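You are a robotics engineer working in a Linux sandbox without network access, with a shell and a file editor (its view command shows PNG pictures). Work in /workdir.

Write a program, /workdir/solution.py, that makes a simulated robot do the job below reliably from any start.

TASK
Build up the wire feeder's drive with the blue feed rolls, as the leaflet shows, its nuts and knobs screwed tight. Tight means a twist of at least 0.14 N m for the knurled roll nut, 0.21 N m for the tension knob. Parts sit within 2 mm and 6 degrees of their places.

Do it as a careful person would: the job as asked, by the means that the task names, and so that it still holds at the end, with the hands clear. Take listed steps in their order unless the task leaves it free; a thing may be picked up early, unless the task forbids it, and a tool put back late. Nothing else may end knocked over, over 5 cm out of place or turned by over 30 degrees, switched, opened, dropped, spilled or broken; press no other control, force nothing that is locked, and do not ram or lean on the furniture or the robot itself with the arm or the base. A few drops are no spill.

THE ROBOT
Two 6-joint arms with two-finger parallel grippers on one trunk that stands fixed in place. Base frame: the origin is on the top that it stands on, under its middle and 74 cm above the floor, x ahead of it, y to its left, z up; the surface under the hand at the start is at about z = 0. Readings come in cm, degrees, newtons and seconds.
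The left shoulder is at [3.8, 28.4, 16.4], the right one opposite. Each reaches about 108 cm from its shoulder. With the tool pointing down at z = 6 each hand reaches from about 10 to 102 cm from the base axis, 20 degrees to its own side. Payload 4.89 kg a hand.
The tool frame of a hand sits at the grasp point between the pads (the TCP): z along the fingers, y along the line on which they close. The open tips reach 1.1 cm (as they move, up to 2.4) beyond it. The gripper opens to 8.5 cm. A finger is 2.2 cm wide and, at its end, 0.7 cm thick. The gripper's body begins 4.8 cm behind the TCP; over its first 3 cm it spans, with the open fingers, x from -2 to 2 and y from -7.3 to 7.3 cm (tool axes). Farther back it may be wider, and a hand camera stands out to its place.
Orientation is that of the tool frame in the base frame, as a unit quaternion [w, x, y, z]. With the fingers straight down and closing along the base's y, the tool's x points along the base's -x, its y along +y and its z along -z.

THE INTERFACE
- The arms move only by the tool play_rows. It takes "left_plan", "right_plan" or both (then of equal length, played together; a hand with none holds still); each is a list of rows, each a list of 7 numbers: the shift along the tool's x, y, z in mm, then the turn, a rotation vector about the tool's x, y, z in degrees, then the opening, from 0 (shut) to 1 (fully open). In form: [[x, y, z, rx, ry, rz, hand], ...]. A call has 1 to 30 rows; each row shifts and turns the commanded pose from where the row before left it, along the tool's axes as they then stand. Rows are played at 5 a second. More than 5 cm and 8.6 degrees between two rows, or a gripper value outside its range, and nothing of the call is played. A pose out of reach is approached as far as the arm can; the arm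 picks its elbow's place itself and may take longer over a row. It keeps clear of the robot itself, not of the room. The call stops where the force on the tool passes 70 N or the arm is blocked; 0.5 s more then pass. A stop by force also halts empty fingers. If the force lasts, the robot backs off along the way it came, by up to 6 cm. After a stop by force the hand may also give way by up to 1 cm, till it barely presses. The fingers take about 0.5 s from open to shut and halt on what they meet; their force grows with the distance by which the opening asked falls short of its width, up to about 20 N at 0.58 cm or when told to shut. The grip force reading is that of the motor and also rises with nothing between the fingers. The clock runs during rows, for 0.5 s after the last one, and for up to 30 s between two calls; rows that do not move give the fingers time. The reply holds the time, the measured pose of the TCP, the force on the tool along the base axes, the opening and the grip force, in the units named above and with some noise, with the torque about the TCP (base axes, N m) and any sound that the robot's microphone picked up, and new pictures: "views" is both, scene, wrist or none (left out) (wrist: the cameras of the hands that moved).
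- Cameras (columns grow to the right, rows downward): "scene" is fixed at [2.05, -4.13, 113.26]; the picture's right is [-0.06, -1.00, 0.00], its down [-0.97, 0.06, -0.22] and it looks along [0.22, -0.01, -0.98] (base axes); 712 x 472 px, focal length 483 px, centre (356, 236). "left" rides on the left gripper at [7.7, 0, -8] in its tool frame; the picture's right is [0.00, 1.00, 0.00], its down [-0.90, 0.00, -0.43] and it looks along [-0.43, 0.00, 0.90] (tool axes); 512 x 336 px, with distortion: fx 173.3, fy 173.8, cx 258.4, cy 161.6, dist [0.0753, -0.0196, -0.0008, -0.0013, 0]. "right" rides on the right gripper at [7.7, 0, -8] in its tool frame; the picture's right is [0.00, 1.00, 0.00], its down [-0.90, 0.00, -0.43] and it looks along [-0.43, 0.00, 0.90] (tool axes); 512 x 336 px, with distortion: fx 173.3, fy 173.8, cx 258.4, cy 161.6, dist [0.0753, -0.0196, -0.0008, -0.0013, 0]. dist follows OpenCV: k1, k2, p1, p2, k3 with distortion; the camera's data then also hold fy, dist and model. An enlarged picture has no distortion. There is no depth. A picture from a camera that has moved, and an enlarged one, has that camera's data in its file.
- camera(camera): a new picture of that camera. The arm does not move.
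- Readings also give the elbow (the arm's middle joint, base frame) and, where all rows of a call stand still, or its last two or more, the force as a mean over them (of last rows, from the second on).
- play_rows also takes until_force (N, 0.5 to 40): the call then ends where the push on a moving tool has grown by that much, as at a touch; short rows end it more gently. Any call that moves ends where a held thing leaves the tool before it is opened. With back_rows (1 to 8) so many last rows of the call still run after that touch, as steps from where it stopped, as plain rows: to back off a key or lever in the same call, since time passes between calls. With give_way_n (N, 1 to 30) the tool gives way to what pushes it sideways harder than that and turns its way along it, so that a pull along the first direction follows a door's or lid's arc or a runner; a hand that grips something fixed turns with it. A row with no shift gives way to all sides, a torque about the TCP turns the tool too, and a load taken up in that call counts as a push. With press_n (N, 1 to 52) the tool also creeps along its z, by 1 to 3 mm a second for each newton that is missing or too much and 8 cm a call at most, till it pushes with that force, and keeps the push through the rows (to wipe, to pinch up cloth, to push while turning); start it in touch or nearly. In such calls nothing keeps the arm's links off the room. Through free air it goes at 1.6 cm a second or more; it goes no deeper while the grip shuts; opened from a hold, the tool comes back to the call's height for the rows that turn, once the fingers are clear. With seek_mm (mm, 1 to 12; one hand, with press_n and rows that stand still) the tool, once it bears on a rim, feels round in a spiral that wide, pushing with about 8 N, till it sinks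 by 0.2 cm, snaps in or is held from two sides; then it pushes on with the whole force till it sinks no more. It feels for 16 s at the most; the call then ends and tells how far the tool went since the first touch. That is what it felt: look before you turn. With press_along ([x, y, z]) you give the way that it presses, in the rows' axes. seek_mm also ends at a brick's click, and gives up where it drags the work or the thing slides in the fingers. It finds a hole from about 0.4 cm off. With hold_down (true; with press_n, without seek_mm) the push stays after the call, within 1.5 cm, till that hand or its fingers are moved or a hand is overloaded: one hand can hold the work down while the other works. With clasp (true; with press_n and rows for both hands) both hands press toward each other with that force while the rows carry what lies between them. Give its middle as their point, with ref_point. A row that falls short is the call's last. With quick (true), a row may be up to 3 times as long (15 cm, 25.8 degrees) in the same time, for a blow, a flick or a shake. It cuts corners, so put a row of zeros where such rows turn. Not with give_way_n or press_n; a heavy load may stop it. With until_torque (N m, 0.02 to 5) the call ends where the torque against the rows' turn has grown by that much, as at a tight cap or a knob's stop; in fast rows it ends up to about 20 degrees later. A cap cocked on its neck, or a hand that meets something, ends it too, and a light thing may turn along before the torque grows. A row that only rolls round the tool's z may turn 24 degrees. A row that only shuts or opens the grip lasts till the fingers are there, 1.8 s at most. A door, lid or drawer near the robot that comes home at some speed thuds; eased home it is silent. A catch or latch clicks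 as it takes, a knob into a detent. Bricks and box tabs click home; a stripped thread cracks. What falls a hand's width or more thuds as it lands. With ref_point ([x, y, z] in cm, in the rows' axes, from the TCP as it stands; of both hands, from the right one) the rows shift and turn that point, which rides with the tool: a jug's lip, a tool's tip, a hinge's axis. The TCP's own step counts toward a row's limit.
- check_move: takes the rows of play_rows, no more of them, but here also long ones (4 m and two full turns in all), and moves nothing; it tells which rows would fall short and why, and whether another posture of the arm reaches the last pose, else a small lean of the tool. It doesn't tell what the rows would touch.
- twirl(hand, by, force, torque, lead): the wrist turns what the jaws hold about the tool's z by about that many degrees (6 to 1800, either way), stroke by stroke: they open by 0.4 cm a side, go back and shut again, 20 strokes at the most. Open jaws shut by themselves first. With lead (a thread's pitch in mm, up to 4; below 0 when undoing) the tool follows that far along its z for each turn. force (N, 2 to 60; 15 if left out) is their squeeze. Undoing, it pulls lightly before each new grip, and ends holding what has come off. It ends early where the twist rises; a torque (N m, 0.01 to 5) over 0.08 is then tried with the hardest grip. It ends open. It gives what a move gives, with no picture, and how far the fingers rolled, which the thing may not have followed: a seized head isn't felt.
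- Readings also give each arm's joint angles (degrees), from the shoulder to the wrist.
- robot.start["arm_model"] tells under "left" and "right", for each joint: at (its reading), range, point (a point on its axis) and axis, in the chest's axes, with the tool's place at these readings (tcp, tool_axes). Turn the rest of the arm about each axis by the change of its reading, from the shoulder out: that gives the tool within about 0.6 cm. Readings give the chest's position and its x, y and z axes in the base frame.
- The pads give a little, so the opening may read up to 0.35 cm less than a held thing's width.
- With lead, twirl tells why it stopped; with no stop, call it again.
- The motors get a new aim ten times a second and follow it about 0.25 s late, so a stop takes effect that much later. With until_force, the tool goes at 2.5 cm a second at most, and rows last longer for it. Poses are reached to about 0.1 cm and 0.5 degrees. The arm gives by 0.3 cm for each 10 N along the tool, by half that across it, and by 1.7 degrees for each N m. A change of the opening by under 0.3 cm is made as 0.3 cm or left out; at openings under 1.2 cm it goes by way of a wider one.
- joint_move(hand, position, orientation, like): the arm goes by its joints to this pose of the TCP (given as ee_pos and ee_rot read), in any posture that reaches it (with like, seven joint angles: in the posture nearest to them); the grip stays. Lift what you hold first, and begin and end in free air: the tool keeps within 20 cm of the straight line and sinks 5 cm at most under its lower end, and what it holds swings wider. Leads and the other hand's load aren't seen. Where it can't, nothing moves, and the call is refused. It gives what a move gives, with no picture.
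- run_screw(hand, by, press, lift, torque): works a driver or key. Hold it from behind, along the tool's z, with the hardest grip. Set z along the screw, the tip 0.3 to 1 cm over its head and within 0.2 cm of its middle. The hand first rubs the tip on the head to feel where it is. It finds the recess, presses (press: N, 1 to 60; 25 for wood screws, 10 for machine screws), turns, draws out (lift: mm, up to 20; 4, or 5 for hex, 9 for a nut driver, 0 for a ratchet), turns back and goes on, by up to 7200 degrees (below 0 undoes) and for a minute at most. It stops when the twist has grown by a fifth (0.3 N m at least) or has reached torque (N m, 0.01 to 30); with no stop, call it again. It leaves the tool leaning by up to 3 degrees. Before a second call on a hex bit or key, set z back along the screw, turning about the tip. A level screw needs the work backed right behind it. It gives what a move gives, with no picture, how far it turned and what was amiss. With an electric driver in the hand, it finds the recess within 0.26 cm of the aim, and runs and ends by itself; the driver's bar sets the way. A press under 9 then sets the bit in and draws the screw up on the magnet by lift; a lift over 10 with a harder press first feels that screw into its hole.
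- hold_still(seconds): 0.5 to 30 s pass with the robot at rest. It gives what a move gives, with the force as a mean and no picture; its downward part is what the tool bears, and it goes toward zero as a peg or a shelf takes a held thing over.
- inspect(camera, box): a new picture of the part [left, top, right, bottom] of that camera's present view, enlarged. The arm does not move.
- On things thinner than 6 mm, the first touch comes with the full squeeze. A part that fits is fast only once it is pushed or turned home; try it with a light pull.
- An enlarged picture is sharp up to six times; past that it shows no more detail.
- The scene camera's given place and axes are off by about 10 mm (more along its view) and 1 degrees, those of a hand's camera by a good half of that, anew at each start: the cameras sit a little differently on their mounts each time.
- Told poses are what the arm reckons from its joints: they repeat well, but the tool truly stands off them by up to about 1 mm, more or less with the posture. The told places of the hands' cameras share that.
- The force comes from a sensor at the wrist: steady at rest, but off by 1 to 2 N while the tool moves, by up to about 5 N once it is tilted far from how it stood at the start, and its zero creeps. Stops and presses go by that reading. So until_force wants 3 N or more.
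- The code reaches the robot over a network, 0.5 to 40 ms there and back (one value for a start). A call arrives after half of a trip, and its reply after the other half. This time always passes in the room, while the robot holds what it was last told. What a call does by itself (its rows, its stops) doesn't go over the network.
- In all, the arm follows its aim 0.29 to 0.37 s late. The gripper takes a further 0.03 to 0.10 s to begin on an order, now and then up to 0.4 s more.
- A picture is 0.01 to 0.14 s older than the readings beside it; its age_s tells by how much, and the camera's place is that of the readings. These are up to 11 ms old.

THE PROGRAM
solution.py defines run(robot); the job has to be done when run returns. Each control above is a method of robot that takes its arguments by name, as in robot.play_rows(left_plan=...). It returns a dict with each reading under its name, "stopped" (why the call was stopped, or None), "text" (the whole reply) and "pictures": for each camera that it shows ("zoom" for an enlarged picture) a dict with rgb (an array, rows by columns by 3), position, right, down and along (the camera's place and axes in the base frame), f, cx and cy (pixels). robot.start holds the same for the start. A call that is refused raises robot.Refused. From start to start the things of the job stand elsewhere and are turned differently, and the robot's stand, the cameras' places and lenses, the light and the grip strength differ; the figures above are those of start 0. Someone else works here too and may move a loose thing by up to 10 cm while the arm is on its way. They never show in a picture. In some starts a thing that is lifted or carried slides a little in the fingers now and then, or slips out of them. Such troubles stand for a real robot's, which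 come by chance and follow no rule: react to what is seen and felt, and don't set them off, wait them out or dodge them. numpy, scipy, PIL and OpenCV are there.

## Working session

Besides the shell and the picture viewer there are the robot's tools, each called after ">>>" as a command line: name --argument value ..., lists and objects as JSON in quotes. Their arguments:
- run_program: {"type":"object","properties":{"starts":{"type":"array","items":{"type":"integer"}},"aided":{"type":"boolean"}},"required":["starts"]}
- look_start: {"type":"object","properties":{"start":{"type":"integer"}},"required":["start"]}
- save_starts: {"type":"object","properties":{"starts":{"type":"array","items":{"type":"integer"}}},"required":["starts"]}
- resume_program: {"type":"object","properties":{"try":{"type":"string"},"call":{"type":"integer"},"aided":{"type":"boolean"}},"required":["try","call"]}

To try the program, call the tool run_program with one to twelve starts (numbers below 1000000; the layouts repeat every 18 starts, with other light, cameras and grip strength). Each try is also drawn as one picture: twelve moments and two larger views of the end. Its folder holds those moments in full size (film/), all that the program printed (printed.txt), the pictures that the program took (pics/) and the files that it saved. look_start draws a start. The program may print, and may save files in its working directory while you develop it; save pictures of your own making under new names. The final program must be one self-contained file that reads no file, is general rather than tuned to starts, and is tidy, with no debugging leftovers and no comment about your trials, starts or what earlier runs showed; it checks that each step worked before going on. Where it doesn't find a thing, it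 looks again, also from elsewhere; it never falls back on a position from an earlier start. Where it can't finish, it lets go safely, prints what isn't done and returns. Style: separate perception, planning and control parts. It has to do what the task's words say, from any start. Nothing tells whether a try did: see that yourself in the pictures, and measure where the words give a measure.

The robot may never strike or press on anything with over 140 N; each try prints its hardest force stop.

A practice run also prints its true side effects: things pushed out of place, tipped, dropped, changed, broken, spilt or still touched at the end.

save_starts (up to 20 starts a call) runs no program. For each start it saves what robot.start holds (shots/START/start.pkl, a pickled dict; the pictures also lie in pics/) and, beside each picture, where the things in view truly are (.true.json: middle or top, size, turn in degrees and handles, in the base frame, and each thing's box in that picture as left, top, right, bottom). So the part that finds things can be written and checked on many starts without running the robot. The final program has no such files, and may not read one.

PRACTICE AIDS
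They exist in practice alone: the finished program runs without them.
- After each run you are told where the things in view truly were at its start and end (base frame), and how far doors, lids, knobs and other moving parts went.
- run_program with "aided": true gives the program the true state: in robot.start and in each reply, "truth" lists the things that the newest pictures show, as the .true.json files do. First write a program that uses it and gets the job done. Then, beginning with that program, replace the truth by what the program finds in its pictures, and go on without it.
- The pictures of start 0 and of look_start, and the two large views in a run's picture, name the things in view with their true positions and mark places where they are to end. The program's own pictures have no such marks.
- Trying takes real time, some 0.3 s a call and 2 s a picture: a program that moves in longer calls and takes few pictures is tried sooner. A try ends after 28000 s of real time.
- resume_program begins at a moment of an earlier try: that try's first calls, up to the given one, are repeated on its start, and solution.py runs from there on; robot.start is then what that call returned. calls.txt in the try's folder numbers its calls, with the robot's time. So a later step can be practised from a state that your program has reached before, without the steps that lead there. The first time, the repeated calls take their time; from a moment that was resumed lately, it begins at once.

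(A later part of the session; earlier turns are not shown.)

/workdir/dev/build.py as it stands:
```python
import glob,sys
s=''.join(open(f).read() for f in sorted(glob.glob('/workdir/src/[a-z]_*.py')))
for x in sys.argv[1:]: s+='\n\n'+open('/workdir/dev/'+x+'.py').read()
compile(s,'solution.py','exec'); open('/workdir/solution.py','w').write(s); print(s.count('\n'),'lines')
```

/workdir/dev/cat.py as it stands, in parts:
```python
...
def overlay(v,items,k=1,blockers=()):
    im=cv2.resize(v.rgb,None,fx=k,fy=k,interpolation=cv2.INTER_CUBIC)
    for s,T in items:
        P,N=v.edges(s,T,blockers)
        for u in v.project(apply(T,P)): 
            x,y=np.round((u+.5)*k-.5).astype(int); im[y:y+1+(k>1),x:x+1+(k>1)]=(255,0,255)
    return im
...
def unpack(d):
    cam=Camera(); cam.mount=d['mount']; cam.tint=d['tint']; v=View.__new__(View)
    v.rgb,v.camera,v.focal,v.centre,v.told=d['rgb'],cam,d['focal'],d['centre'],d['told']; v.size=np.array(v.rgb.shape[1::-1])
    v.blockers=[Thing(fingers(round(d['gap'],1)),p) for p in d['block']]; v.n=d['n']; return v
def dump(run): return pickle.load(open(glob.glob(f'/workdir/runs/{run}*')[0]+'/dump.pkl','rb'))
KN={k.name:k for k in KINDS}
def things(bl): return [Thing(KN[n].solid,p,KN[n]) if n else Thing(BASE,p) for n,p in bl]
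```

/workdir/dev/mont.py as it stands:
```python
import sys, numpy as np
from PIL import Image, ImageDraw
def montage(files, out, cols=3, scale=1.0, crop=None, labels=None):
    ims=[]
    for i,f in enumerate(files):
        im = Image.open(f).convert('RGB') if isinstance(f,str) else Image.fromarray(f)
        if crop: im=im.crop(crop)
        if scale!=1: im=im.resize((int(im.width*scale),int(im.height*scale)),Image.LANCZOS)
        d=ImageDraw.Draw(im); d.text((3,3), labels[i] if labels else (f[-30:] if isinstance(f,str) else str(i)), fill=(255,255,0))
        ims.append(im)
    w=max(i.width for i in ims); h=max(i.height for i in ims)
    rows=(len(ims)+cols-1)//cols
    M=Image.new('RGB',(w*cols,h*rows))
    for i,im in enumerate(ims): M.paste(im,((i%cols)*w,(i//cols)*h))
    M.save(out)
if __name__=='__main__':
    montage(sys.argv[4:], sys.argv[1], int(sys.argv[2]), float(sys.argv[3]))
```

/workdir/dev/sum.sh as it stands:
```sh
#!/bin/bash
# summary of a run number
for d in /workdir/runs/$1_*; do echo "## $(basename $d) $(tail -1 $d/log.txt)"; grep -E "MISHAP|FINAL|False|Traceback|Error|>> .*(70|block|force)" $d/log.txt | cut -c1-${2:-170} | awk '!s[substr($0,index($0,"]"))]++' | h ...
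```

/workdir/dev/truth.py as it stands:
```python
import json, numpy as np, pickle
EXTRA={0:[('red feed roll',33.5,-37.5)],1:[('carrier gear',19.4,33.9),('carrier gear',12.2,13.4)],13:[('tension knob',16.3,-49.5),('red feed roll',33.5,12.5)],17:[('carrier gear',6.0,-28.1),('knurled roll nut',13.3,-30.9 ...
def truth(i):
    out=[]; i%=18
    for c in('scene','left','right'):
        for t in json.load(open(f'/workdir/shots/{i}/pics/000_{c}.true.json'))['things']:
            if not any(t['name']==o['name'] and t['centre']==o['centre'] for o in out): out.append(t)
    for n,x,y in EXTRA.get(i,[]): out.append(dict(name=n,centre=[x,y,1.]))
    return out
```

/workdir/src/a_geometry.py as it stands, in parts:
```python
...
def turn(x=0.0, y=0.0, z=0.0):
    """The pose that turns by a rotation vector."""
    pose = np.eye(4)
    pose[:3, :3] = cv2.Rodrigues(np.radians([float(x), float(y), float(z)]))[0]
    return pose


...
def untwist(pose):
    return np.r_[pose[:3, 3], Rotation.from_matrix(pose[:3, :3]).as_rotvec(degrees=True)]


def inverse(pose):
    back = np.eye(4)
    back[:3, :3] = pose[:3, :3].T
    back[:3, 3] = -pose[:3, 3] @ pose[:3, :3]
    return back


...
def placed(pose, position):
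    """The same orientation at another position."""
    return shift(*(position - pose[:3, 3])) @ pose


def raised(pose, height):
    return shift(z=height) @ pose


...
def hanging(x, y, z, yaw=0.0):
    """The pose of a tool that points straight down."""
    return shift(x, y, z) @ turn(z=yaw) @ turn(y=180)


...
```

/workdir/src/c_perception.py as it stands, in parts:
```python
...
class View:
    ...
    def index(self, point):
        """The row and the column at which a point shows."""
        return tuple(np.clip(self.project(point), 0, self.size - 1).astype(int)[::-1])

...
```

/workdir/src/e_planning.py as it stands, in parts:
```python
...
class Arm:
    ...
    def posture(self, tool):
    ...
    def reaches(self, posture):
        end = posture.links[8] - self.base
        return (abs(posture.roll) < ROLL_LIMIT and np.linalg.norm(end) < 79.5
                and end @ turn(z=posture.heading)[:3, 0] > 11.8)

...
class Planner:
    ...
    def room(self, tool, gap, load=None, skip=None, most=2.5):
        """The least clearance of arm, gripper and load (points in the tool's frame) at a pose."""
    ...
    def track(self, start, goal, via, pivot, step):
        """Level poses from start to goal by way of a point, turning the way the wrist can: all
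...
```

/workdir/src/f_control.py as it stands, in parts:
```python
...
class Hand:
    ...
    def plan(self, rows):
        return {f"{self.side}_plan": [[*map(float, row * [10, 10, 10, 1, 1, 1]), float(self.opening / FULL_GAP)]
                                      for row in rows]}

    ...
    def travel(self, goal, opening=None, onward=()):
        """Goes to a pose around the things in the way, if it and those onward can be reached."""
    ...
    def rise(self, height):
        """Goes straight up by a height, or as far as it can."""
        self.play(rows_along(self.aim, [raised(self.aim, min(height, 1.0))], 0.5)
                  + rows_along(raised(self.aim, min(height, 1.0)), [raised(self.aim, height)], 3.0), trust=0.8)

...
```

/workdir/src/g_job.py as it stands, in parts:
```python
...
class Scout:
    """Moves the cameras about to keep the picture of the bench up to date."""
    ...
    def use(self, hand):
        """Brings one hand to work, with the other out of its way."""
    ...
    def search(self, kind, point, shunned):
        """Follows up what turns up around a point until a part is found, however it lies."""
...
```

>>> run_program --starts '[4,5,6,7,8,9]' --aided true

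```text
start 4: the program ran to its end; ended at 1165 s after 872 calls; force stops 0; side effects: none; picture: runs/025_start4/film.png
truly, at the start (base frame, cm): drive pinion middle [23.9, 30.4, 1.2], turned -48.0 degrees; brass wire guide middle [45.8, -34.4, 2.0], turned -147.0 degrees; carrier gear middle [35.5, 5.0, 1.3], turned -165.0 degrees; blue feed roll middle [10.2, 18.4, 0.7], turned 96.0 degrees; pressure arm middle [36.4, 24.6, 1.5], turned 164.0 degrees; carrier gear middle [39.9, -27.7, 1.3], turned -9.0 degrees; blue feed roll middle [58.5, -24.6, 0.7], turned 80.0 degrees; pressure arm middle [56.8, -33.6, 1.5], turned 14.0 degrees; knurled roll nut middle [7.9, 7.2, 0.9], turned 114.0 degrees; tension knob middle [34.9, -13.5, 1.3], turned -110.0 degrees; knurled roll nut middle [35.4, -40.4, 0.9], turned -68.0 degrees; tension knob middle [26.3, -48.2, 1.3], turned -131.0 degrees; feeder leaflet middle [54.0, 2.4, 13.3], turned -96.0 degrees; red feed roll middle [28.5, -37.5, 0.7], turned -90.0 degrees; red feed roll middle [28.5, 17.5, 0.7], turned -90.0 degrees
truly, at the end (base frame, cm): drive pinion middle [21.5, -10.0, 6.2], turned -30.0 degrees; brass wire guide middle [26.0, -10.0, 7.0], turned -90.0 degrees; carrier gear middle [24.0, -6.6, 6.3], turned -160.0 degrees; blue feed roll middle [23.9, -6.6, 6.9], turned 102.0 degrees; pressure arm middle [28.8, -13.3, 6.5], turned -90.0 degrees; carrier gear middle [24.0, -13.4, 6.3], turned -4.0 degrees; blue feed roll middle [24.0, -13.5, 6.9], turned 65.0 degrees; pressure arm middle [28.7, -6.7, 6.5], turned -90.0 degrees; knurled roll nut middle [24.0, -13.4, 8.6], turned 136.0 degrees; tension knob middle [30.5, -4.4, 9.2], turned -136.0 degrees; knurled roll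 nut middle [24.0, -6.6, 8.6], turned 3.0 degrees; tension knob middle [30.5, -15.6, 9.2], turned -86.0 degrees; red feed roll middle [28.5, -37.5, 0.7], turned -90.0 degrees
The drive is built up.

start 5: the program ran to its end; ended at 1010 s after 822 calls; force stops 0; side effects: none; picture: runs/025_start5/film.png
truly, at the start (base frame, cm): drive pinion middle [23.3, 13.9, 1.2], turned -115.0 degrees; brass wire guide middle [25.7, -37.6, 2.0], turned -113.0 degrees; carrier gear middle [37.8, 6.4, 1.3], turned -135.0 degrees; blue feed roll middle [36.8, 17.3, 0.7], turned 176.0 degrees; pressure arm middle [11.4, 0.9, 1.5], turned 51.0 degrees; carrier gear middle [11.3, -20.2, 1.3], turned 84.0 degrees; blue feed roll middle [28.8, -21.7, 0.7], turned -174.0 degrees; pressure arm middle [36.2, -46.4, 1.5], turned 97.0 degrees; knurled roll nut middle [35.6, 22.7, 0.9], turned 180.0 degrees; tension knob middle [49.7, 23.1, 1.3], turned -83.0 degrees; knurled roll nut middle [7.1, -6.8, 0.9], turned 134.0 degrees; feeder leaflet middle [54.7, -11.5, 13.3], turned -86.0 degrees; red feed roll middle [28.5, 22.5, 0.7], turned -90.0 degrees
truly, at the end (base frame, cm): drive pinion middle [21.5, -5.0, 6.2], turned -89.0 degrees; brass wire guide middle [26.0, -5.0, 7.0], turned -90.0 degrees; carrier gear middle [24.0, -1.6, 6.3], turned -131.0 degrees; blue feed roll middle [24.1, -1.6, 6.9], turned 165.0 degrees; pressure arm middle [11.4, 0.9, 1.5], turned 51.0 degrees; carrier gear middle [24.0, -8.4, 6.3], turned 85.0 degrees; blue feed roll middle [24.0, -8.4, 6.9], turned -180.0 degrees; pressure arm middle [36.2, -46.4, 1.5], turned 97.0 degrees; knurled roll nut middle [24.0, -1.6, 8.6], turned -161.0 degrees; tension knob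 middle [49.7, 23.1, 1.3], turned -83.0 degrees; knurled roll nut middle [3.0, -19.1, 0.9], turned 70.0 degrees; tension knob middle [22.1, -48.9, 1.3], turned 18.0 degrees; red feed roll middle [28.5, 22.5, 0.7], turned -90.0 degrees
carrier gear: the carrier gear is no longer where it was
Stopped: the knurled roll nut could not be fitted. Not fitted: knurled roll nut, pressure arm, pressure arm, tension knob, tension knob.

start 6: the program ran to its end; ended at 1358 s after 951 calls; force stops 0; side effects: none; picture: runs/025_start6/film.png
truly, at the start (base frame, cm): drive pinion middle [15.9, -14.8, 1.2], turned -44.0 degrees; brass wire guide middle [24.5, -23.7, 2.0], turned -157.0 degrees; carrier gear middle [10.3, -6.2, 1.3], turned 138.0 degrees; pressure arm middle [33.6, 9.5, 1.5], turned 107.0 degrees; carrier gear middle [35.5, -45.4, 1.3], turned 125.0 degrees; blue feed roll middle [7.2, -24.9, 0.7], turned -153.0 degrees; pressure arm middle [52.7, -47.9, 1.5], turned 77.0 degrees; knurled roll nut middle [44.9, 24.1, 0.9], turned -59.0 degrees; tension knob middle [14.9, 4.8, 1.3], turned 129.0 degrees; knurled roll nut middle [16.8, -20.8, 0.9], turned 5.0 degrees; tension knob middle [25.1, -30.2, 1.3], turned -160.0 degrees; feeder leaflet middle [57.9, -4.3, 13.3], turned -88.0 degrees; red feed roll middle [33.5, 17.5, 0.7], turned -90.0 degrees; red feed roll middle [33.5, -37.5, 0.7], turned -90.0 degrees
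truly, at the end (base frame, cm): drive pinion middle [26.5, -10.0, 6.2], turned -30.0 degrees; brass wire guide middle [31.0, -10.0, 7.0], turned -90.0 degrees; carrier gear middle [29.0, -13.4, 6.3], turned 130.0 degrees; blue feed roll middle [29.0, -13.5, 6.9], turned -79.0 degrees; pressure arm middle [33.8, -6.6, 6.5], turned -89.0 degrees; carrier gear middle [29.0, -6.6, 6.3], turned 124.0 degrees; blue feed roll middle [29.1, -6.6, 6.9], turned -157.0 degrees; pressure arm middle [33.8, -13.5, 6.5], turned -90.0 degrees; knurled roll nut middle [29.0, -13.4, 8.6], turned -41.0 degrees; tension knob middle [35.5, -4.4, 9.2], turned 140.0 degrees; knurled roll nut middle [29.0, -6.6, 8.6], turned 25.0 degrees; tension knob middle [35.5, -15.6, 9.2], turned 177.0 degrees; red feed roll middle [33.5, 17.5, 0.7], turned -90.0 degrees
carrier gear: it has slid in the fingers
brass wire guide: it has slid in the fingers
The drive is built up.

start 7: the program ran to its end; ended at 1148 s after 852 calls; force stops 0; side effects: none; picture: runs/025_start7/film.png
truly, at the start (base frame, cm): drive pinion middle [6.4, 9.9, 1.2], turned -139.0 degrees; carrier gear middle [11.1, -2.6, 1.3], turned -35.0 degrees; blue feed roll middle [40.0, 25.2, 0.7], turned 4.0 degrees; pressure arm middle [37.6, 5.3, 1.5], turned -134.0 degrees; carrier gear middle [36.8, -12.1, 1.3], turned -90.0 degrees; blue feed roll middle [34.2, -30.7, 0.7], turned 167.0 degrees; pressure arm middle [6.5, -15.6, 1.5], turned 83.0 degrees; knurled roll nut middle [2.7, 22.2, 0.9], turned 42.0 degrees; tension knob middle [36.0, 43.1, 1.3], turned 143.0 degrees; knurled roll nut middle [20.1, -12.4, 0.9], turned -114.0 degrees; tension knob middle [13.1, -22.4, 1.3], turned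 -88.0 degrees; feeder leaflet middle [54.6, -1.2, 13.3], turned -88.0 degrees; red feed roll middle [28.5, 32.5, 0.7], turned -90.0 degrees
truly, at the end (base frame, cm): drive pinion middle [21.5, 5.0, 6.2], turned -149.0 degrees; brass wire guide middle [26.0, 5.0, 7.0], turned -90.0 degrees; carrier gear middle [24.0, 1.6, 6.3], turned -50.0 degrees; blue feed roll middle [23.9, 8.5, 6.9], turned 15.0 degrees; pressure arm middle [28.8, 8.4, 6.5], turned -90.0 degrees; carrier gear middle [24.0, 8.4, 6.3], turned -101.0 degrees; blue feed roll middle [23.9, 1.6, 6.9], turned 168.0 degrees; pressure arm middle [28.7, 1.6, 6.5], turned -90.0 degrees; knurled roll nut middle [24.0, 1.6, 8.6], turned 56.0 degrees; tension knob middle [30.5, 10.6, 9.2], turned 150.0 degrees; knurled roll nut middle [24.0, 8.4, 8.6], turned -94.0 degrees; tension knob middle [30.5, -0.6, 9.2], turned -95.0 degrees; red feed roll middle [28.5, 32.5, 0.7], turned -90.0 degrees
The drive is built up.

start 8: the program ran to its end; ended at 215 s after 253 calls; force stops 0; side effects: wf pinion is still touched; picture: runs/025_start8/film.png
truly, at the start (base frame, cm): drive pinion middle [7.8, 29.5, 1.2], turned -142.0 degrees; brass wire guide middle [30.0, 15.7, 2.0], turned 169.0 degrees; carrier gear middle [39.9, 2.7, 1.3], turned 34.0 degrees; blue feed roll middle [17.1, 24.1, 0.7], turned -79.0 degrees; pressure arm middle [38.7, 14.2, 1.5], turned -116.0 degrees; carrier gear middle [31.0, -40.6, 1.3], turned -176.0 degrees; blue feed roll middle [9.4, -4.3, 0.7], turned -57.0 degrees; pressure arm middle [35.8, -20.7, 1.5], turned 115.0 degrees; knurled roll nut middle [33.5, 35.5, 0.9], turned -51.0 degrees; tension knob middle [34.6, 46.8, 1.3], turned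 -130.0 degrees; knurled roll nut middle [20.4, -16.4, 0.9], turned 148.0 degrees; tension knob middle [20.7, -23.1, 1.3], turned 33.0 degrees; feeder leaflet middle [55.7, 1.5, 13.3], turned -93.0 degrees; red feed roll middle [28.5, 27.5, 0.7], turned -90.0 degrees
truly, at the end (base frame, cm): drive pinion middle [7.7, 29.4, 2.3], turned -140.0 degrees; brass wire guide middle [30.0, 15.7, 2.0], turned 169.0 degrees; carrier gear middle [39.9, 2.7, 1.3], turned 34.0 degrees; blue feed roll middle [17.1, 24.1, 0.7], turned -79.0 degrees; pressure arm middle [38.7, 14.2, 1.5], turned -116.0 degrees; carrier gear middle [31.0, -40.6, 1.3], turned -176.0 degrees; blue feed roll middle [9.4, -4.3, 0.7], turned -57.0 degrees; pressure arm middle [35.8, -20.7, 1.5], turned 115.0 degrees; knurled roll nut middle [33.5, 35.5, 0.9], turned -51.0 degrees; tension knob middle [34.6, 46.8, 1.3], turned -130.0 degrees; knurled roll nut middle [20.4, -16.4, 0.9], turned 148.0 degrees; tension knob middle [20.7, -23.1, 1.3], turned 33.0 degrees; red feed roll middle [28.5, 27.5, 0.7], turned -90.0 degrees
drive pinion: no way to take it
drive pinion: no clear path
Stopped: there is no place to set the drive pinion down. Not fitted: drive pinion, carrier gear, carrier gear, brass wire guide, blue feed roll, blue feed roll, knurled roll nut, knurled roll nut, pressure arm, pressure arm, tension knob, tension knob.

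start 9: the program ran to its end; ended at 613 s after 460 calls; force stops 0; side effects: none; picture: runs/025_start9/film.png
truly, at the start (base frame, cm): drive pinion middle [22.9, 33.5, 1.2], turned -175.0 degrees; brass wire guide middle [22.1, -35.8, 2.0], turned -10.0 degrees; carrier gear middle [8.0, 26.0, 1.3], turned 156.0 degrees; blue feed roll middle [13.7, 0.2, 0.7], turned 69.0 degrees; pressure arm middle [28.9, 18.8, 1.5], turned -115.0 degrees; carrier gear middle [38.7, 14.7, 1.3], turned 32.0 degrees; blue feed roll middle [18.8, -29.8, 0.7], turned -98.0 degrees; pressure arm middle [-2.1, -11.2, 1.5], turned -124.0 degrees; knurled roll nut middle [17.3, 22.7, 0.9], turned 38.0 degrees; tension knob middle [38.6, 0.2, 1.3], turned -90.0 degrees; knurled roll nut middle [39.5, -27.8, 0.9], turned 30.0 degrees; tension knob middle [55.6, -24.3, 1.3], turned -41.0 degrees; feeder leaflet middle [56.0, 11.7, 13.3], turned -92.0 degrees; red feed roll middle [28.5, -27.5, 0.7], turned -90.0 degrees; red feed roll middle [28.5, 27.5, 0.7], turned -90.0 degrees
truly, at the end (base frame, cm): drive pinion middle [23.7, 28.7, 1.5], turned -160.0 degrees; brass wire guide middle [22.1, -35.8, 2.0], turned -10.0 degrees; carrier gear middle [8.0, 26.0, 1.3], turned 156.0 degrees; blue feed roll middle [13.7, 0.2, 0.7], turned 69.0 degrees; pressure arm middle [28.9, 18.8, 1.5], turned -115.0 degrees; carrier gear middle [38.7, 14.7, 1.3], turned 32.0 degrees; blue feed roll middle [18.8, -29.8, 0.7], turned -98.0 degrees; pressure arm middle [-2.1, -11.2, 1.5], turned -124.0 degrees; knurled roll nut middle [17.3, 22.7, 0.9], turned 38.0 degrees; tension knob middle [38.6, 0.2, 1.3], turned -90.0 degrees; knurled roll nut middle [39.5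, -27.8, 0.9], turned 30.0 degrees; tension knob middle [55.6, -24.3, 1.3], turned -41.0 degrees; feeder leaflet middle [56.0, 11.7, 13.3], turned -92.0 degrees; red feed roll middle [28.5, 27.5, 0.7], turned -90.0 degrees
drive pinion: the drive pinion left the fingers
drive pinion: no way to take it
drive pinion: no way to take it
drive pinion: no way to take it
drive pinion: no way to take it
drive pinion: no way to take it
drive pinion: no way to take it
drive pinion: no way to take it
drive pinion: no way to take it
drive pinion: no way to take it
drive pinion: no way to take it
drive pinion: no way to take it
Stopped: the drive pinion could not be fitted. Not fitted: drive pinion, carrier gear, carrier gear, brass wire guide, blue feed roll, blue feed roll, knurled roll nut, knurled roll nut, pressure arm, pressure arm, tension knob, tension knob.
```

```bash
cd /workdir && dev/sum.sh 025 200 12;  cat runs/025_*/log.txt | grep -E "slide" | awk '{print $5}' | sort | tr '\n' ' '
```

```text
## 025_start4 [c871 t1165 cpu51] END
[c871 t1165 cpu51] FINAL bad 0 | pinion 0, r gear 5, r gear -4,  guide, d roll, d roll, ll nut, ll nut, re arm, re arm, n knob, n knob
## 025_start5 [c821 t1010 cpu99] END
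[c177 t178 cpu20] MISHAP Mishap the carrier gear is no longer where it was [37.73  6.51  7.81] gap 3.6
[c821 t1010 cpu99] FINAL bad 5 | pinion 1, r gear 4, r gear -5,  guide, d roll, d roll, ll nut, ll nut BAD d[0.04 6.68] dz0.0 t0 y0, re arm BAD d[-17.38   2.4 ] dz-5.0 t0 y141, re arm BAD d[-17.35   9
## 025_start6 [c950 t1358 cpu49] END
[c194 t218 cpu18] MISHAP Mishap it has slid in the fingers [29.27 -6.61 13.36] gap 2.11
[c332 t364 cpu33] MISHAP Mishap it has slid in the fingers [31.07 -9.93 11.54] gap 1.22
[c950 t1358 cpu49] FINAL bad 0 | pinion -0, r gear 4, r gear -5,  guide, d roll, d roll, ll nut, ll nut, re arm, re arm, n knob, n knob
## 025_start7 [c851 t1148 cpu46] END
[c851 t1148 cpu46] FINAL bad 0 | pinion 1, r gear 4, r gear -5,  guide, d roll, d roll, ll nut, ll nut, re arm, re arm, n knob, n knob
## 025_start8 [c252 t207 cpu42] END
[c178 t152 cpu30] MISHAP NoWay no way to take it [13.58 26.1  13.02] gap 8.53
[c208 t207 cpu34] MISHAP NoWay no clear path [ 8.47 28.55  4.85] gap 1.88
[c252 t207 cpu42] FINAL bad 12 | pinion BAD d[-13.78  29.45] dz-3.9 t0 y10, r gear BAD d[15.96 -0.66] dz-5.0 t0 y4, r gear BAD d[15.94  6.14] dz-5.0 t0 y4,  guide BAD d[ 4.05 15.74] dz-5.0 t0 y79, d r
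## 025_start9 [c459 t612 cpu151] END
[c144 t162 cpu16] MISHAP Dropped the drive pinion left the fingers [22.82 33.39  8.09] gap 0.0
[c217 t255 cpu37] MISHAP NoWay no way to take it [39.13 -2.13 12.96] gap 8.51
[c236 t291 cpu46] MISHAP NoWay no way to take it [38.84  6.36 12.98] gap 8.51
[c265 t322 cpu61] MISHAP NoWay no way to take it [38.94  5.76 13.01] gap 8.51
[c284 t359 cpu71] MISHAP NoWay no way to take it [ 39.11 -10.1   13.02] gap 8.51
[c298 t376 cpu80] MISHAP NoWay no way to take it [40.08  5.52 12.97] gap 8.51
[c317 t413 cpu88] MISHAP NoWay no way to take it [39.02  8.56 13.01] gap 8.51
[c331 t429 cpu97] MISHAP NoWay no way to take it [40.16 -6.4  12.97] gap 8.51
[c350 t466 cpu106] MISHAP NoWay no way to take it [39.06 -6.54 13.04] gap 8.51
[c423 t544 cpu132] MISHAP NoWay no way to take it [41.02 -0.62 12.99] gap 8.51
[c442 t582 cpu142] MISHAP NoWay no way to take it [38.85  4.18 13.02] gap 8.51
[c456 t599 cpu151] MISHAP NoWay no way to take it [40.02 -5.21 12.98] gap 8.51
0.000 0.000 0.000 0.000 0.000 0.000 0.000 0.000 0.000 0.000 0.000 0.000 0.000 0.000 0.000 0.000 0.000 0.000 0.000 0.000 0.000 0.000 0.000 0.000 0.000 0.000 0.000 0.000 0.000 0.000 0.000 0.000 0.000 0.000 0.000 0.000 0.000 0.000 0.000 0.000 0.000 0.000 0.032 0.249 0.290 
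```

```bash
cd /workdir && echo 5; tac runs/025_start5/log.txt | sed '/=== STEP/q' | tac | cut -c1-175 | grep -v "  rec " | awk '!s[substr($0,index($0,"]"))]++' | head -32; echo 8; tac runs/025_start8/log.txt | sed '/=== STEP/q' | tac | cut -c1-200 | grep -v "  rec " | awk '!s[substr($0,index($0,"]"))]++' | head -24; echo 9;  tac runs/025_start9/log.txt | sed '/=== STEP/q' | tac | cut -c1-200 | grep -v "  rec " | awk '!s[substr($0,index($0,"]"))]++' | head -34
```

```text
5
[c458 t519 cpu31] === STEP knurled roll nut
[c463 t521 cpu34] take knurled roll nut at [ 7.08 -6.66  0.83] tilt 0 yaw 0.3 | true d[-0.02  0.14 -0.07] tilt 0 yaw 134.0 lean 22 site 0 cost 12
[c473 t540 cpu36]   held gap 2.6 F 35.0 hold-nominal [-0.07  0.   -0.04  0.03 -0.03  0.04]
[c473 t540 cpu36] set_down [  3.   -19.     0.08] tilt 0 lean 22
[c493 t565 cpu39] resolve 0.66 [  3.04 -19.     0.83] knurled roll nut at [  3.01 -18.96   0.89] tilt 1 yaw -3.3 | true d[ 0.01  0.14 -0.01] tilt 0 yaw 136.0
[c493 t565 cpu40] take knurled roll nut at [  3.01 -18.96   0.89] tilt 1 yaw -3.3 | true d[ 0.01  0.14 -0.01] tilt 0 yaw 136.0 lean 11 site 0 cost 0
[c502 t578 cpu40]   held gap 2.56 F 34.7 hold-nominal [-0.    0.01 -0.    0.32  0.07  0.05]
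[c502 t578 cpu40] set_down [  3.   -19.     0.11] tilt 0 lean 10
[c523 t599 cpu42] resolve 0.64 [  3.06 -19.02   0.83] knurled roll nut at [  3.05 -19.     0.84] tilt 2 yaw -3.1 | true d[ 0.05  0.1  -0.06] tilt 0 yaw 146.0
[c523 t599 cpu44] take knurled roll nut at [  3.05 -19.     0.84] tilt 2 yaw -3.1 | true d[ 0.05  0.1  -0.06] tilt 0 yaw 146.0 lean 11 site 0 cost 8
[c533 t620 cpu47]   held gap 2.52 F 34.6 hold-nominal [-0.08  0.    0.02 -0.01  0.07 -0.22]
[c533 t620 cpu47] set_down [  3.   -19.     0.04] tilt 0 lean 9
[c554 t644 cpu52] resolve 0.64 [  2.98 -18.99   0.83] knurled roll nut at [  2.99 -18.98   0.86] tilt 1 yaw -16.1 | true d[-0.01  0.12 -0.04] tilt 0 yaw 149.0
[c554 t644 cpu53] take knurled roll nut at [  2.99 -18.98   0.86] tilt 1 yaw -16.1 | true d[-0.01  0.12 -0.04] tilt 0 yaw 149.0 lean 11 site 0 cost 8
[c563 t660 cpu53]   held gap 2.56 F 34.6 hold-nominal [ 0.01  0.   -0.02  0.11  0.4   0.12]
[c563 t660 cpu53] set_down [  3.   -19.     0.04] tilt 0 lean 10
[c584 t682 cpu55] resolve 0.65 [  3.08 -19.     0.83] knurled roll nut at [  3.07 -18.98   0.84] tilt 1 yaw -1.4 | true d[-0.03  0.12 -0.06] tilt 0 yaw 140.0
[c584 t682 cpu57] take knurled roll nut at [  3.07 -18.98   0.84] tilt 1 yaw -1.4 | true d[-0.03  0.12 -0.06] tilt 0 yaw 140.0 lean 11 site 0 cost 8
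[c594 t701 cpu58]   held gap 2.56 F 35.5 hold-nominal [ 0.02  0.    0.04  0.03 -0.09 -0.15]
[c615 t727 cpu61] resolve 0.66 [  3.06 -18.96   0.83] knurled roll nut at [  3.03 -18.94   0.85] tilt 1 yaw 6.2 | true d[ 0.03  0.16 -0.05] tilt 0 yaw 142.0
[c615 t727 cpu63] take knurled roll nut at [  3.03 -18.94   0.85] tilt 1 yaw 6.2 | true d[ 0.03  0.16 -0.05] tilt 0 yaw 142.0 lean 11 site 0 cost 8
[c624 t741 cpu63]   held gap 2.6 F 34.7 hold-nominal [-0.03  0.    0.01  0.16 -0.01 -0.26]
[c645 t761 cpu65] resolve 0.69 [  3.09 -19.02   0.83] knurled roll nut at [  3.06 -19.     0.84] tilt 1 yaw 1.1 | true d[-0.04  0.1  -0.06] tilt 0 yaw 132.0
[c645 t761 cpu67] take knurled roll nut at [  3.06 -19.     0.84] tilt 1 yaw 1.1 | true d[-0.04  0.1  -0.06] tilt 0 yaw 132.0 lean 11 site 0 cost 8
[c654 t775 cpu67]   held gap 2.6 F 34.3 hold-nominal [ 0.03  0.01  0.01  0.42 -0.04 -0.03]
[c654 t775 cpu67] set_down [  3.   -19.     0.05] tilt 0 lean 10
[c675 t797 cpu69] resolve 0.63 [  3.01 -18.98   0.83] knurled roll nut at [  3.01 -18.95   0.82] tilt 1 yaw -6.6 | true d[ 0.01  0.15 -0.08] tilt 0 yaw 125.0
[c675 t797 cpu70] take knurled roll nut at [  3.01 -18.95   0.82] tilt 1 yaw -6.6 | true d[ 0.01  0.15 -0.08] tilt 0 yaw 125.0 lean 11 site 0 cost 8
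[c684 t809 cpu70]   held gap 2.52 F 34.6 hold-nominal [-0.    0.01  0.04  0.23 -0.09 -0.07]
[c706 t832 cpu76] resolve 0.63 [  3.02 -19.06   0.83] knurled roll nut at [  3.02 -19.     0.77] tilt 1 yaw 7.5 | true d[ 0.02  0.1  -0.13] tilt 0 yaw 102.0
[c706 t832 cpu78] take knurled roll nut at [  3.02 -19.     0.77] tilt 1 yaw 7.5 | true d[ 0.02  0.1  -0.13] tilt 0 yaw 102.0 lean 11 site 0 cost 12
[c716 t854 cpu79]   held gap 2.52 F 34.4 hold-nominal [-0.05  0.01  0.03  0.2   0.07  0.31]
8
[c131 t126 cpu18] === STEP drive pinion
[c131 t126 cpu18] use right
[c150 t152 cpu19] take drive pinion at [ 7.62 29.52  1.19] tilt 0 yaw 38.0 | true d[-0.18  0.02 -0.01] tilt 0 yaw -142.0 lean 0 site 0 cost 0
[c151 t152 cpu19]   check: right hand would fall short: row 8, 9 (row 8: the arm would meet the other arm; short by 11.6 cm and 0.0 degrees; no clear posture reaches the last pose from here)
[c152 t152 cpu19]   check: right hand would fall short: row 4, 5, 6, 8, 9 (row 4: the arm would meet the other arm; short by 5.6 cm and 6.0 degrees; no clear posture reaches the last pose from here
[c153 t152 cpu20]   check: right hand would fall short: row 16, 17 (row 16: the arm would meet the other arm; short by 11.6 cm and 0.0 degrees; no clear posture reaches the last pose from here)
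[c154 t152 cpu20]   check: right hand would fall short: row 5, 6, 7, 8, 9, 10, 11, 12, 13, 14, 15, 16, 17 (row 5: the arm would meet the other arm; short by 0.7 cm and 3.0 degrees; no clear posture
[c154 t152 cpu20] take drive pinion at [ 7.62 29.52  1.19] tilt 0 yaw 38.0 | true d[-0.18  0.02 -0.01] tilt 0 yaw -142.0 lean 0 site 0 cost 80
[c155 t152 cpu21]   check: right hand would fall short: row 8, 9 (row 8: the arm would meet the other arm; short by 11.4 cm and 0.0 degrees; no clear posture reaches the last pose from here)
[c156 t152 cpu21]   check: right hand would fall short: row 3, 4, 5, 6, 8, 9 (row 3: the arm would meet the other arm; short by 0.3 cm and 0.0 degrees; no clear posture reaches the last pose from h
[c157 t152 cpu22]   check: right hand would fall short: row 16, 17 (row 16: the arm would meet the other arm; short by 11.4 cm and 0.0 degrees; no clear posture reaches the last pose from here)
[c158 t152 cpu22]   check: right hand would fall short: row 5, 6, 7, 8, 9, 10, 11, 12, 13, 14, 15, 16, 17 (row 5: the arm would meet the other arm; short by 0.9 cm and 4.0 degrees; no clear posture
[c162 t152 cpu25] take drive pinion at [ 7.62 29.52  1.19] tilt 0 yaw 38.0 | true d[-0.18  0.02 -0.01] tilt 0 yaw -142.0 lean 5 site 0 cost 0
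[c163 t152 cpu26]   check: right hand would fall short: row 17 (row 17: the arm would meet the robot's body; short by 4.0 cm and 0.0 degrees; no clear posture reaches the last pose from here)
[c164 t152 cpu26]   check: right hand would fall short: row 5, 6, 7, 8, 9, 10, 11, 12, 17 (row 5: the arm would meet the other arm; short by 0.4 cm and 1.0 degrees; no clear posture reaches the las
[c165 t152 cpu26]   check: right hand would fall short: row 13, 14 (row 13: the arm would meet the robot's body; short by 1.0 cm and 0.0 degrees; no clear posture reaches the last pose from here)
[c166 t152 cpu27]   check: right hand would fall short: row 5, 6, 7, 8, 9, 13, 14 (row 5: the arm would meet the other arm; short by 3.6 cm and 15.0 degrees; no clear posture reaches the last pose 
[c167 t152 cpu27]   check: right hand would fall short: row 16, 17 (row 16: the arm would meet the other arm; short by 11.7 cm and 0.0 degrees; no clear posture reaches the last pose from here)
[c168 t152 cpu27]   check: right hand would fall short: row 5, 6, 7, 8, 9, 10, 11, 12, 13, 14, 15, 16, 17 (row 5: the arm would meet the other arm; short by 0.3 cm and 1.0 degrees; no clear posture
[c170 t152 cpu28]   check: right hand would fall short: row 5, 6, 7, 8, 9, 10, 11, 12, 13, 14, 15, 16, 17 (row 5: the arm would meet the other arm; short by 3.7 cm and 10.0 degrees; no clear postur
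[c172 t152 cpu29]   check: right hand would fall short: row 3, 4, 5, 6, 8, 9 (row 3: the arm would meet the other arm; short by 3.4 cm and 4.0 degrees; no clear posture reaches the last pose from h
[c173 t152 cpu29]   check: right hand would fall short: row 8, 9 (row 8: the arm would meet the other arm; short by 11.7 cm and 0.0 degrees; no clear posture reaches the last pose from here)
[c174 t152 cpu29]   check: right hand would fall short: row 3, 4, 5, 6, 7, 8, 9 (row 3: the arm would meet the other arm; short by 0.3 cm and 0.0 degrees; no clear posture reaches the last pose fro
[c174 t152 cpu29] take drive pinion at [ 7.62 29.52  1.19] tilt 0 yaw 38.0 | true d[-0.18  0.02 -0.01] tilt 0 yaw -142.0 lean 0 site 0 cost 8
9
[c114 t124 cpu15] === STEP drive pinion
[c114 t124 cpu15] use right
[c133 t150 cpu16] take drive pinion at [22.77 33.45  1.19] tilt 0 yaw 4.8 | true d[-0.13 -0.05 -0.01] tilt 0 yaw -175.0 lean 0 site 0 cost 0
[c142 t160 cpu16]   held gap 1.89 F 43.3 hold-nominal [-0.   -0.01 -0.06 -0.48 -0.18 -0.21]
[c144 t160 cpu16]   >> stopped in row 2 (right hand): the held thing left the tool; the commanded pose is now the measured one 
[c144 t162 cpu16] MISHAP Dropped the drive pinion left the fingers [22.82 33.39  8.09] gap 0.0
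[c151 t166 cpu16]   rec- pale [23.88 28.65] 0.30 knurled roll nut ('drive pinion', 0.2, 123) px/cm 45
[c152 t166 cpu17]   rec- dark [14.18 43.52] 0.07 drive pinion ('drive pinion', 17.6, 123) px/cm 45
[c161 t171 cpu21] resolve 0.34 [23.88 28.65  1.4 ] drive pinion at [23.55 28.65  1.38] tilt 123 yaw 7.1 | true d[-0.15 -0.05 -0.12] tilt 123 yaw -160.0
[c161 t171 cpu21] use left
[c171 t198 cpu23]   rec- pale [23.83 28.5 ] 0.36 knurled roll nut ('drive pinion', 0.2, 123) px/cm 40
[c176 t200 cpu23]   rec- pale [24.33 27.68] 0.32 knurled roll nut ('drive pinion', 1.2, 123) px/cm 34
[c180 t203 cpu23]   rec- dark [23.83 26.7 ] 0.31 knurled roll nut ('drive pinion', 2.0, 123) px/cm 29
[c190 t216 cpu24]   rec- dark [33.34 -0.32] 0.02 carrier gear ('tension knob', 5.3, 0) px/cm 31
[c194 t219 cpu24]   rec- dark [33.31  4.78] 0.05 drive pinion ('tension knob', 7.0, 0) px/cm 32
[c208 t243 cpu29] resolve 0.20 [23.83 26.7   1.4 ] drive pinion at [25.04 27.97  1.45] tilt 99 yaw -155.6 | true d[ 1.34 -0.73 -0.05] tilt 123 yaw -160.0
[c217 t255 cpu34] resolve 0.57 [33.31  4.78  1.4 ] drive pinion at [32.49  3.88  0.26] tilt 89 yaw -177.7 | true d[  8.79 -24.82  -1.24] tilt 123 yaw -160.0
[c217 t255 cpu37] MISHAP NoWay no way to take it [39.13 -2.13 12.96] gap 8.51
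[c222 t264 cpu38]   rec- dark [33.04 -0.53] 0.08 carrier gear ('tension knob', 5.6, 0) px/cm 45
[c236 t291 cpu42] resolve 0.52 [33.04 -0.53  1.4 ] drive pinion at [32.71 -1.63 -0.35] tilt 91 yaw -173.2 | true d[  9.01 -30.33  -1.85] tilt 123 yaw -160.0
[c236 t291 cpu46] MISHAP NoWay no way to take it [38.84  6.36 12.98] gap 8.51
[c241 t301 cpu47]   rec- dark [33.11  0.67] 0.14 drive pinion ('tension knob', 5.5, 0) px/cm 45
[c250 t308 cpu51] resolve 0.47 [33.11  0.67  1.4 ] drive pinion at [32.79 -0.81  0.85] tilt 91 yaw -170.3 | true d[  9.09 -29.51  -0.65] tilt 123 yaw -160.0
[c255 t314 cpu52]   rec- dark [33.16 -1.15] 0.10 carrier gear ('tension knob', 5.6, 0) px/cm 36
[c256 t314 cpu52]   rec- pale [23.95 27.76] 0.27 knurled roll nut ('drive pinion', 1.0, 123) px/cm 29
[c265 t322 cpu57] resolve 0.49 [33.16 -1.15  1.4 ] drive pinion at [32.77 -2.21 -0.24] tilt 90 yaw -169.3 | true d[  9.07 -30.91  -1.74] tilt 123 yaw -160.0
[c265 t322 cpu61] MISHAP NoWay no way to take it [38.94  5.76 13.01] gap 8.51
[c270 t332 cpu62]   rec- dark [33.27 -3.17] 0.08 drive pinion ('tension knob', 6.3, 0) px/cm 45
[c284 t359 cpu67] resolve 0.48 [33.27 -3.17  1.4 ] drive pinion at [32.75 -1.99  0.56] tilt 92 yaw -168.8 | true d[  9.05 -30.69  -0.94] tilt 123 yaw -160.0
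[c284 t359 cpu71] MISHAP NoWay no way to take it [ 39.11 -10.1   13.02] gap 8.51
[c289 t370 cpu71]   rec- dark [33.23 -0.27] 0.09 drive pinion ('tension knob', 5.4, 0) px/cm 45
[c298 t376 cpu76] resolve 0.51 [33.23 -0.27  1.4 ] drive pinion at [33.95  0.79 -0.85] tilt 90 yaw -1.2 | true d[ 10.25 -27.91  -2.35] tilt 123 yaw -160.0
[c298 t376 cpu80] MISHAP NoWay no way to take it [40.08  5.52 12.97] gap 8.51
[c303 t386 cpu81]   rec- dark [33.14  1.59] 0.10 carrier gear ('tension knob', 5.6, 0) px/cm 45
```

```bash
cd /workdir && cat > dev/t8.py <<'E'
from cat import *
R=[e for e in dump('025_start9') if e[0]=='resolve']
ims=[]
for e in (R[0],R[2]):
    _,V,name,p,fl,bl,t,r=e; V=[unpack(v) for v in V]
    for v in V: ims.append(overlay(v,[(KN[name].solid,r[1])],1,things(bl)))
    if e is R[0]: ims+= [v.rgb for v in V]
cv2.imwrite('../out/a.png',np.vstack([np.hstack([cv2.resize(i,(512,336)) for i in ims[k:k+3]]) for k in range(0,9,3)])[...,::-1])
E
cd dev; python3 t8.py; tac ../runs/025_start8/log.txt | sed '/=== STEP/q' | tac | cut -c1-220 | grep -v "  rec " | tail -62 | awk '!s[substr($0,index($0,"]"))]++' | head -24
```

```text
[c214 t207 cpu35]   check: left hand would fall short: row 1 (row 1: the arm would meet the robot's body; short by 3.5 cm and 0.0 degrees; another posture of the arm reaches the last pose)
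[c214 t207 cpu35] set_down [48. 44.  0.] tilt 0 lean 30
[c221 t207 cpu36]   check: left hand would fall short: row 1, 14, 15, 16, 17, 18, 19, 20, 21 (row 1: the arm would meet the robot's body; short by 3.5 cm and 0.0 degrees; another posture of the arm
[c223 t207 cpu36]   check: left hand would fall short: row 1, 11, 12, 13, 14, 15 (row 1: the arm would meet the robot's body; short by 3.5 cm and 0.0 degrees; another posture of the arm reaches the
[c227 t207 cpu38] set_down [48. 47.  0.] tilt 0 lean 30
[c251 t207 cpu41]   check: left hand would fall short: row 1 (row 1: the arm would meet the robot's body; short by 3.6 cm and 0.0 degrees; another posture of the arm reaches the last pose)
[c252 t207 cpu42] FINAL bad 12 | pinion BAD d[-13.78  29.45] dz-3.9 t0 y10, r gear BAD d[15.96 -0.66] dz-5.0 t0 y4, r gear BAD d[15.94  6.14] dz-5.0 t0 y4,  guide BAD d[ 4.05 15.74] dz-5.0 t0 y79, d roll BAD d[-14.54  -7
[c252 t207 cpu42] END
```

View /workdir/out/a.png

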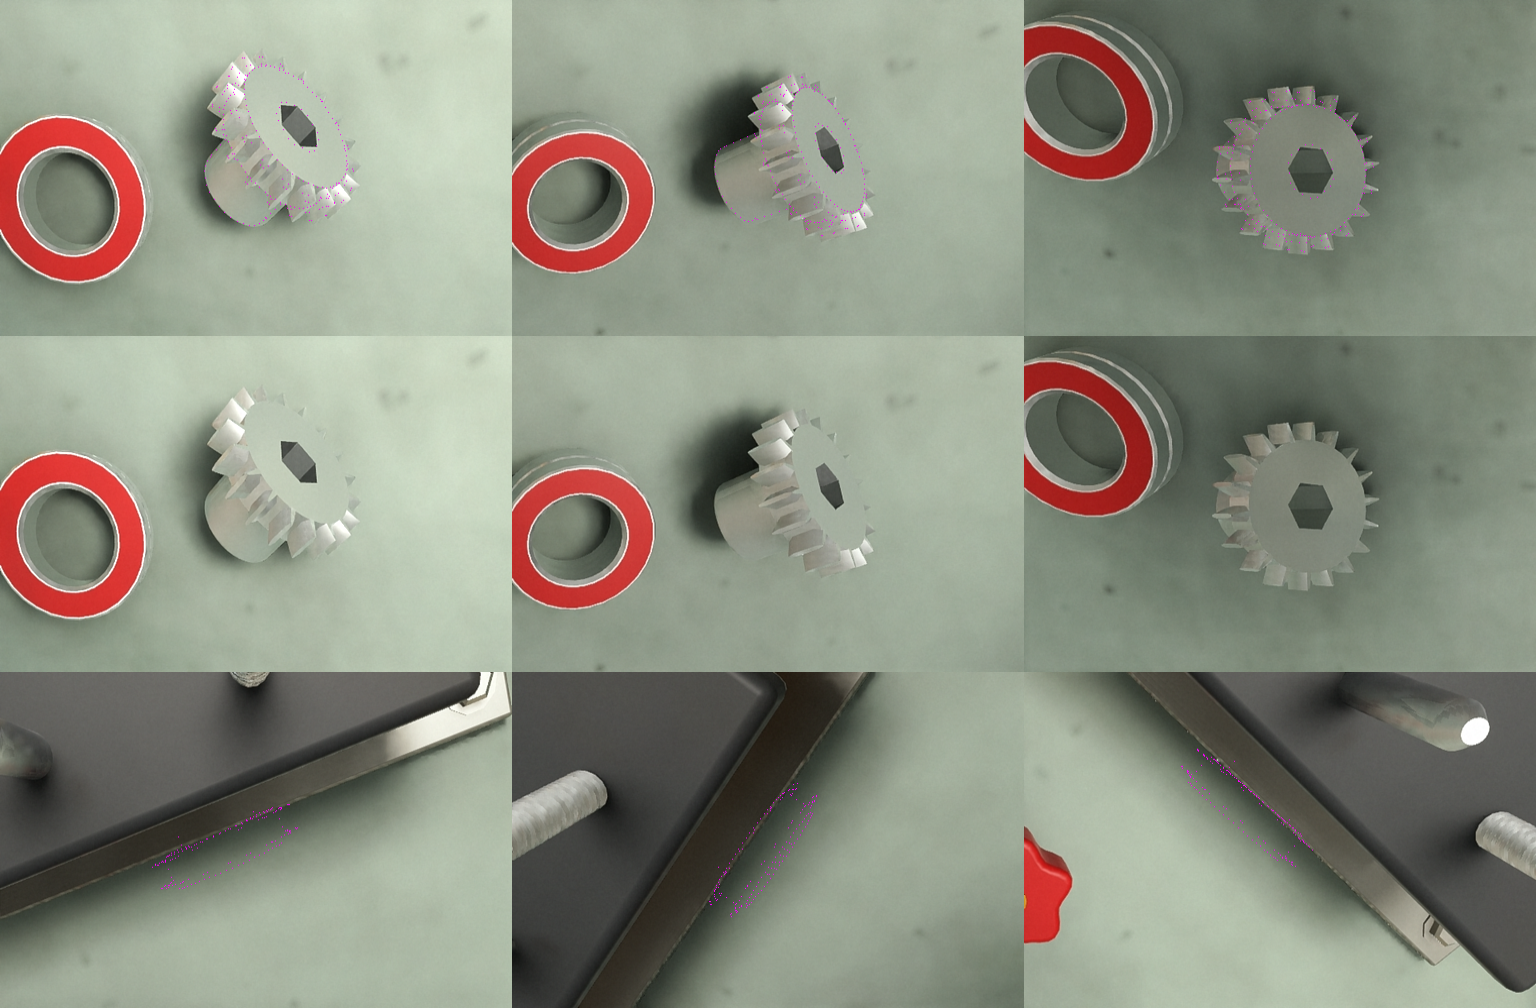

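```bash
cd /workdir && cat > dev/probe.py <<'E'
import pickle,re
def run(robot):
    sc=Scout(robot); rng=np.random.default_rng(0); out=[]
    for h in sc.hands: h.rise(max(.1,36-h.aim[2,3]))
    sc.use(sc.hands[0]); h=sc.hand
    h.travel(hanging(35,-5,25,40),4.0)
    n=0
    while len(out)<900 and n<6000:
        n+=1; what=['mast','other','own'][n%3]
        c={'mast':(0,0),'other':(6,42),'own':(6,-42)}[what]
        a={'mast':rng.uniform(-110,60),'other':rng.uniform(-100,0),'own':rng.uniform(-20,120)}[what]
        d=turn(z=a)[:3,0]; z=rng.choice([2.5,2.5,6,10,16,24])
        lean=rng.choice([0,0,15,30,45]) if what!='own' else rng.uniform(25,55)
        la=a+rng.uniform(-50,50)
        R=turn(*(lean*turn(z=la+90)[:3,0]))@hanging(0,0,0,rng.uniform(0,360))
        poses=[placed(R,np.r_[c,z]+d*r) for r in np.arange(29,5,-1.0)]
        if h.planner.room(poses[0],4.0)<1: continue
        ok=[h.arm.reaches(h.arm.posture(p)) for p in poses]+[False]; poses=poses[:ok.index(False)]
        if len(poses)<5: continue
        tr=h.planner.track(h.aim,poses[0],(h.aim[:2,3]+poses[0][:2,3])/2,False,4.5)
        pre=[raised(tr[i],25) for i in (len(tr)//4,len(tr)//2,3*len(tr)//4,-1)]
        path=pre+poses; rows=[untwist(inverse(p)@q) for p,q in zip([h.aim,*path],path)]
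        try: t=robot.check_move(**h.plan(rows))['text']
        except robot.Refused as e: continue
        m=re.search(r'\(row (\d+): ([^;]*); short by ([\d.]+) cm',t)
        if m and int(m[1])<=5: continue
        k=int(m[1])-5 if m else len(poses)-1
        out.append((what,poses[k],m and m[2],m and float(m[3]),d))
    pickle.dump(out,open('probe.pkl','wb')); print(len(out),n)
E
python3 dev/build.py probe
```

```text
2075 lines
```

>>> run_program --starts '[8]' --aided true

```text
start 8: the program ran to its end; ended at 27 s after 932 calls; force stops 0; side effects: none; picture: runs/026_start8/film.png
truly, at the start (base frame, cm): drive pinion middle [7.8, 29.5, 1.2], turned -142.0 degrees; brass wire guide middle [30.0, 15.7, 2.0], turned 169.0 degrees; carrier gear middle [39.9, 2.7, 1.3], turned 34.0 degrees; blue feed roll middle [17.1, 24.1, 0.7], turned -79.0 degrees; pressure arm middle [38.7, 14.2, 1.5], turned -116.0 degrees; carrier gear middle [31.0, -40.6, 1.3], turned -176.0 degrees; blue feed roll middle [9.4, -4.3, 0.7], turned -57.0 degrees; pressure arm middle [35.8, -20.7, 1.5], turned 115.0 degrees; knurled roll nut middle [33.5, 35.5, 0.9], turned -51.0 degrees; tension knob middle [34.6, 46.8, 1.3], turned -130.0 degrees; knurled roll nut middle [20.4, -16.4, 0.9], turned 148.0 degrees; tension knob middle [20.7, -23.1, 1.3], turned 33.0 degrees; feeder leaflet middle [55.7, 1.5, 13.3], turned -93.0 degrees; red feed roll middle [28.5, 27.5, 0.7], turned -90.0 degrees
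truly, at the end (base frame, cm): drive pinion middle [7.8, 29.5, 1.2], turned -142.0 degrees; brass wire guide middle [30.0, 15.7, 2.0], turned 169.0 degrees; carrier gear middle [39.9, 2.7, 1.3], turned 34.0 degrees; blue feed roll middle [17.1, 24.1, 0.7], turned -79.0 degrees; pressure arm middle [38.7, 14.2, 1.5], turned -116.0 degrees; carrier gear middle [31.0, -40.6, 1.3], turned -176.0 degrees; blue feed roll middle [9.4, -4.3, 0.7], turned -57.0 degrees; pressure arm middle [35.8, -20.7, 1.5], turned 115.0 degrees; knurled roll nut middle [33.5, 35.5, 0.9], turned -51.0 degrees; tension knob middle [34.6, 46.8, 1.3], turned -130.0 degrees; knurled roll nut middle [20.4, -16.4, 0.9], turned 148.0 degrees; tension knob middle [20.7, -23.1, 1.3], turned 33.0 degrees; feeder leaflet middle [55.7, 1.5, 13.3], turned -93.0 degrees; red feed roll middle [28.5, -27.5, 0.7], turned -90.0 degrees; red feed roll middle [28.5, 27.5, 0.7], turned -90.0 degrees
900 2261
```

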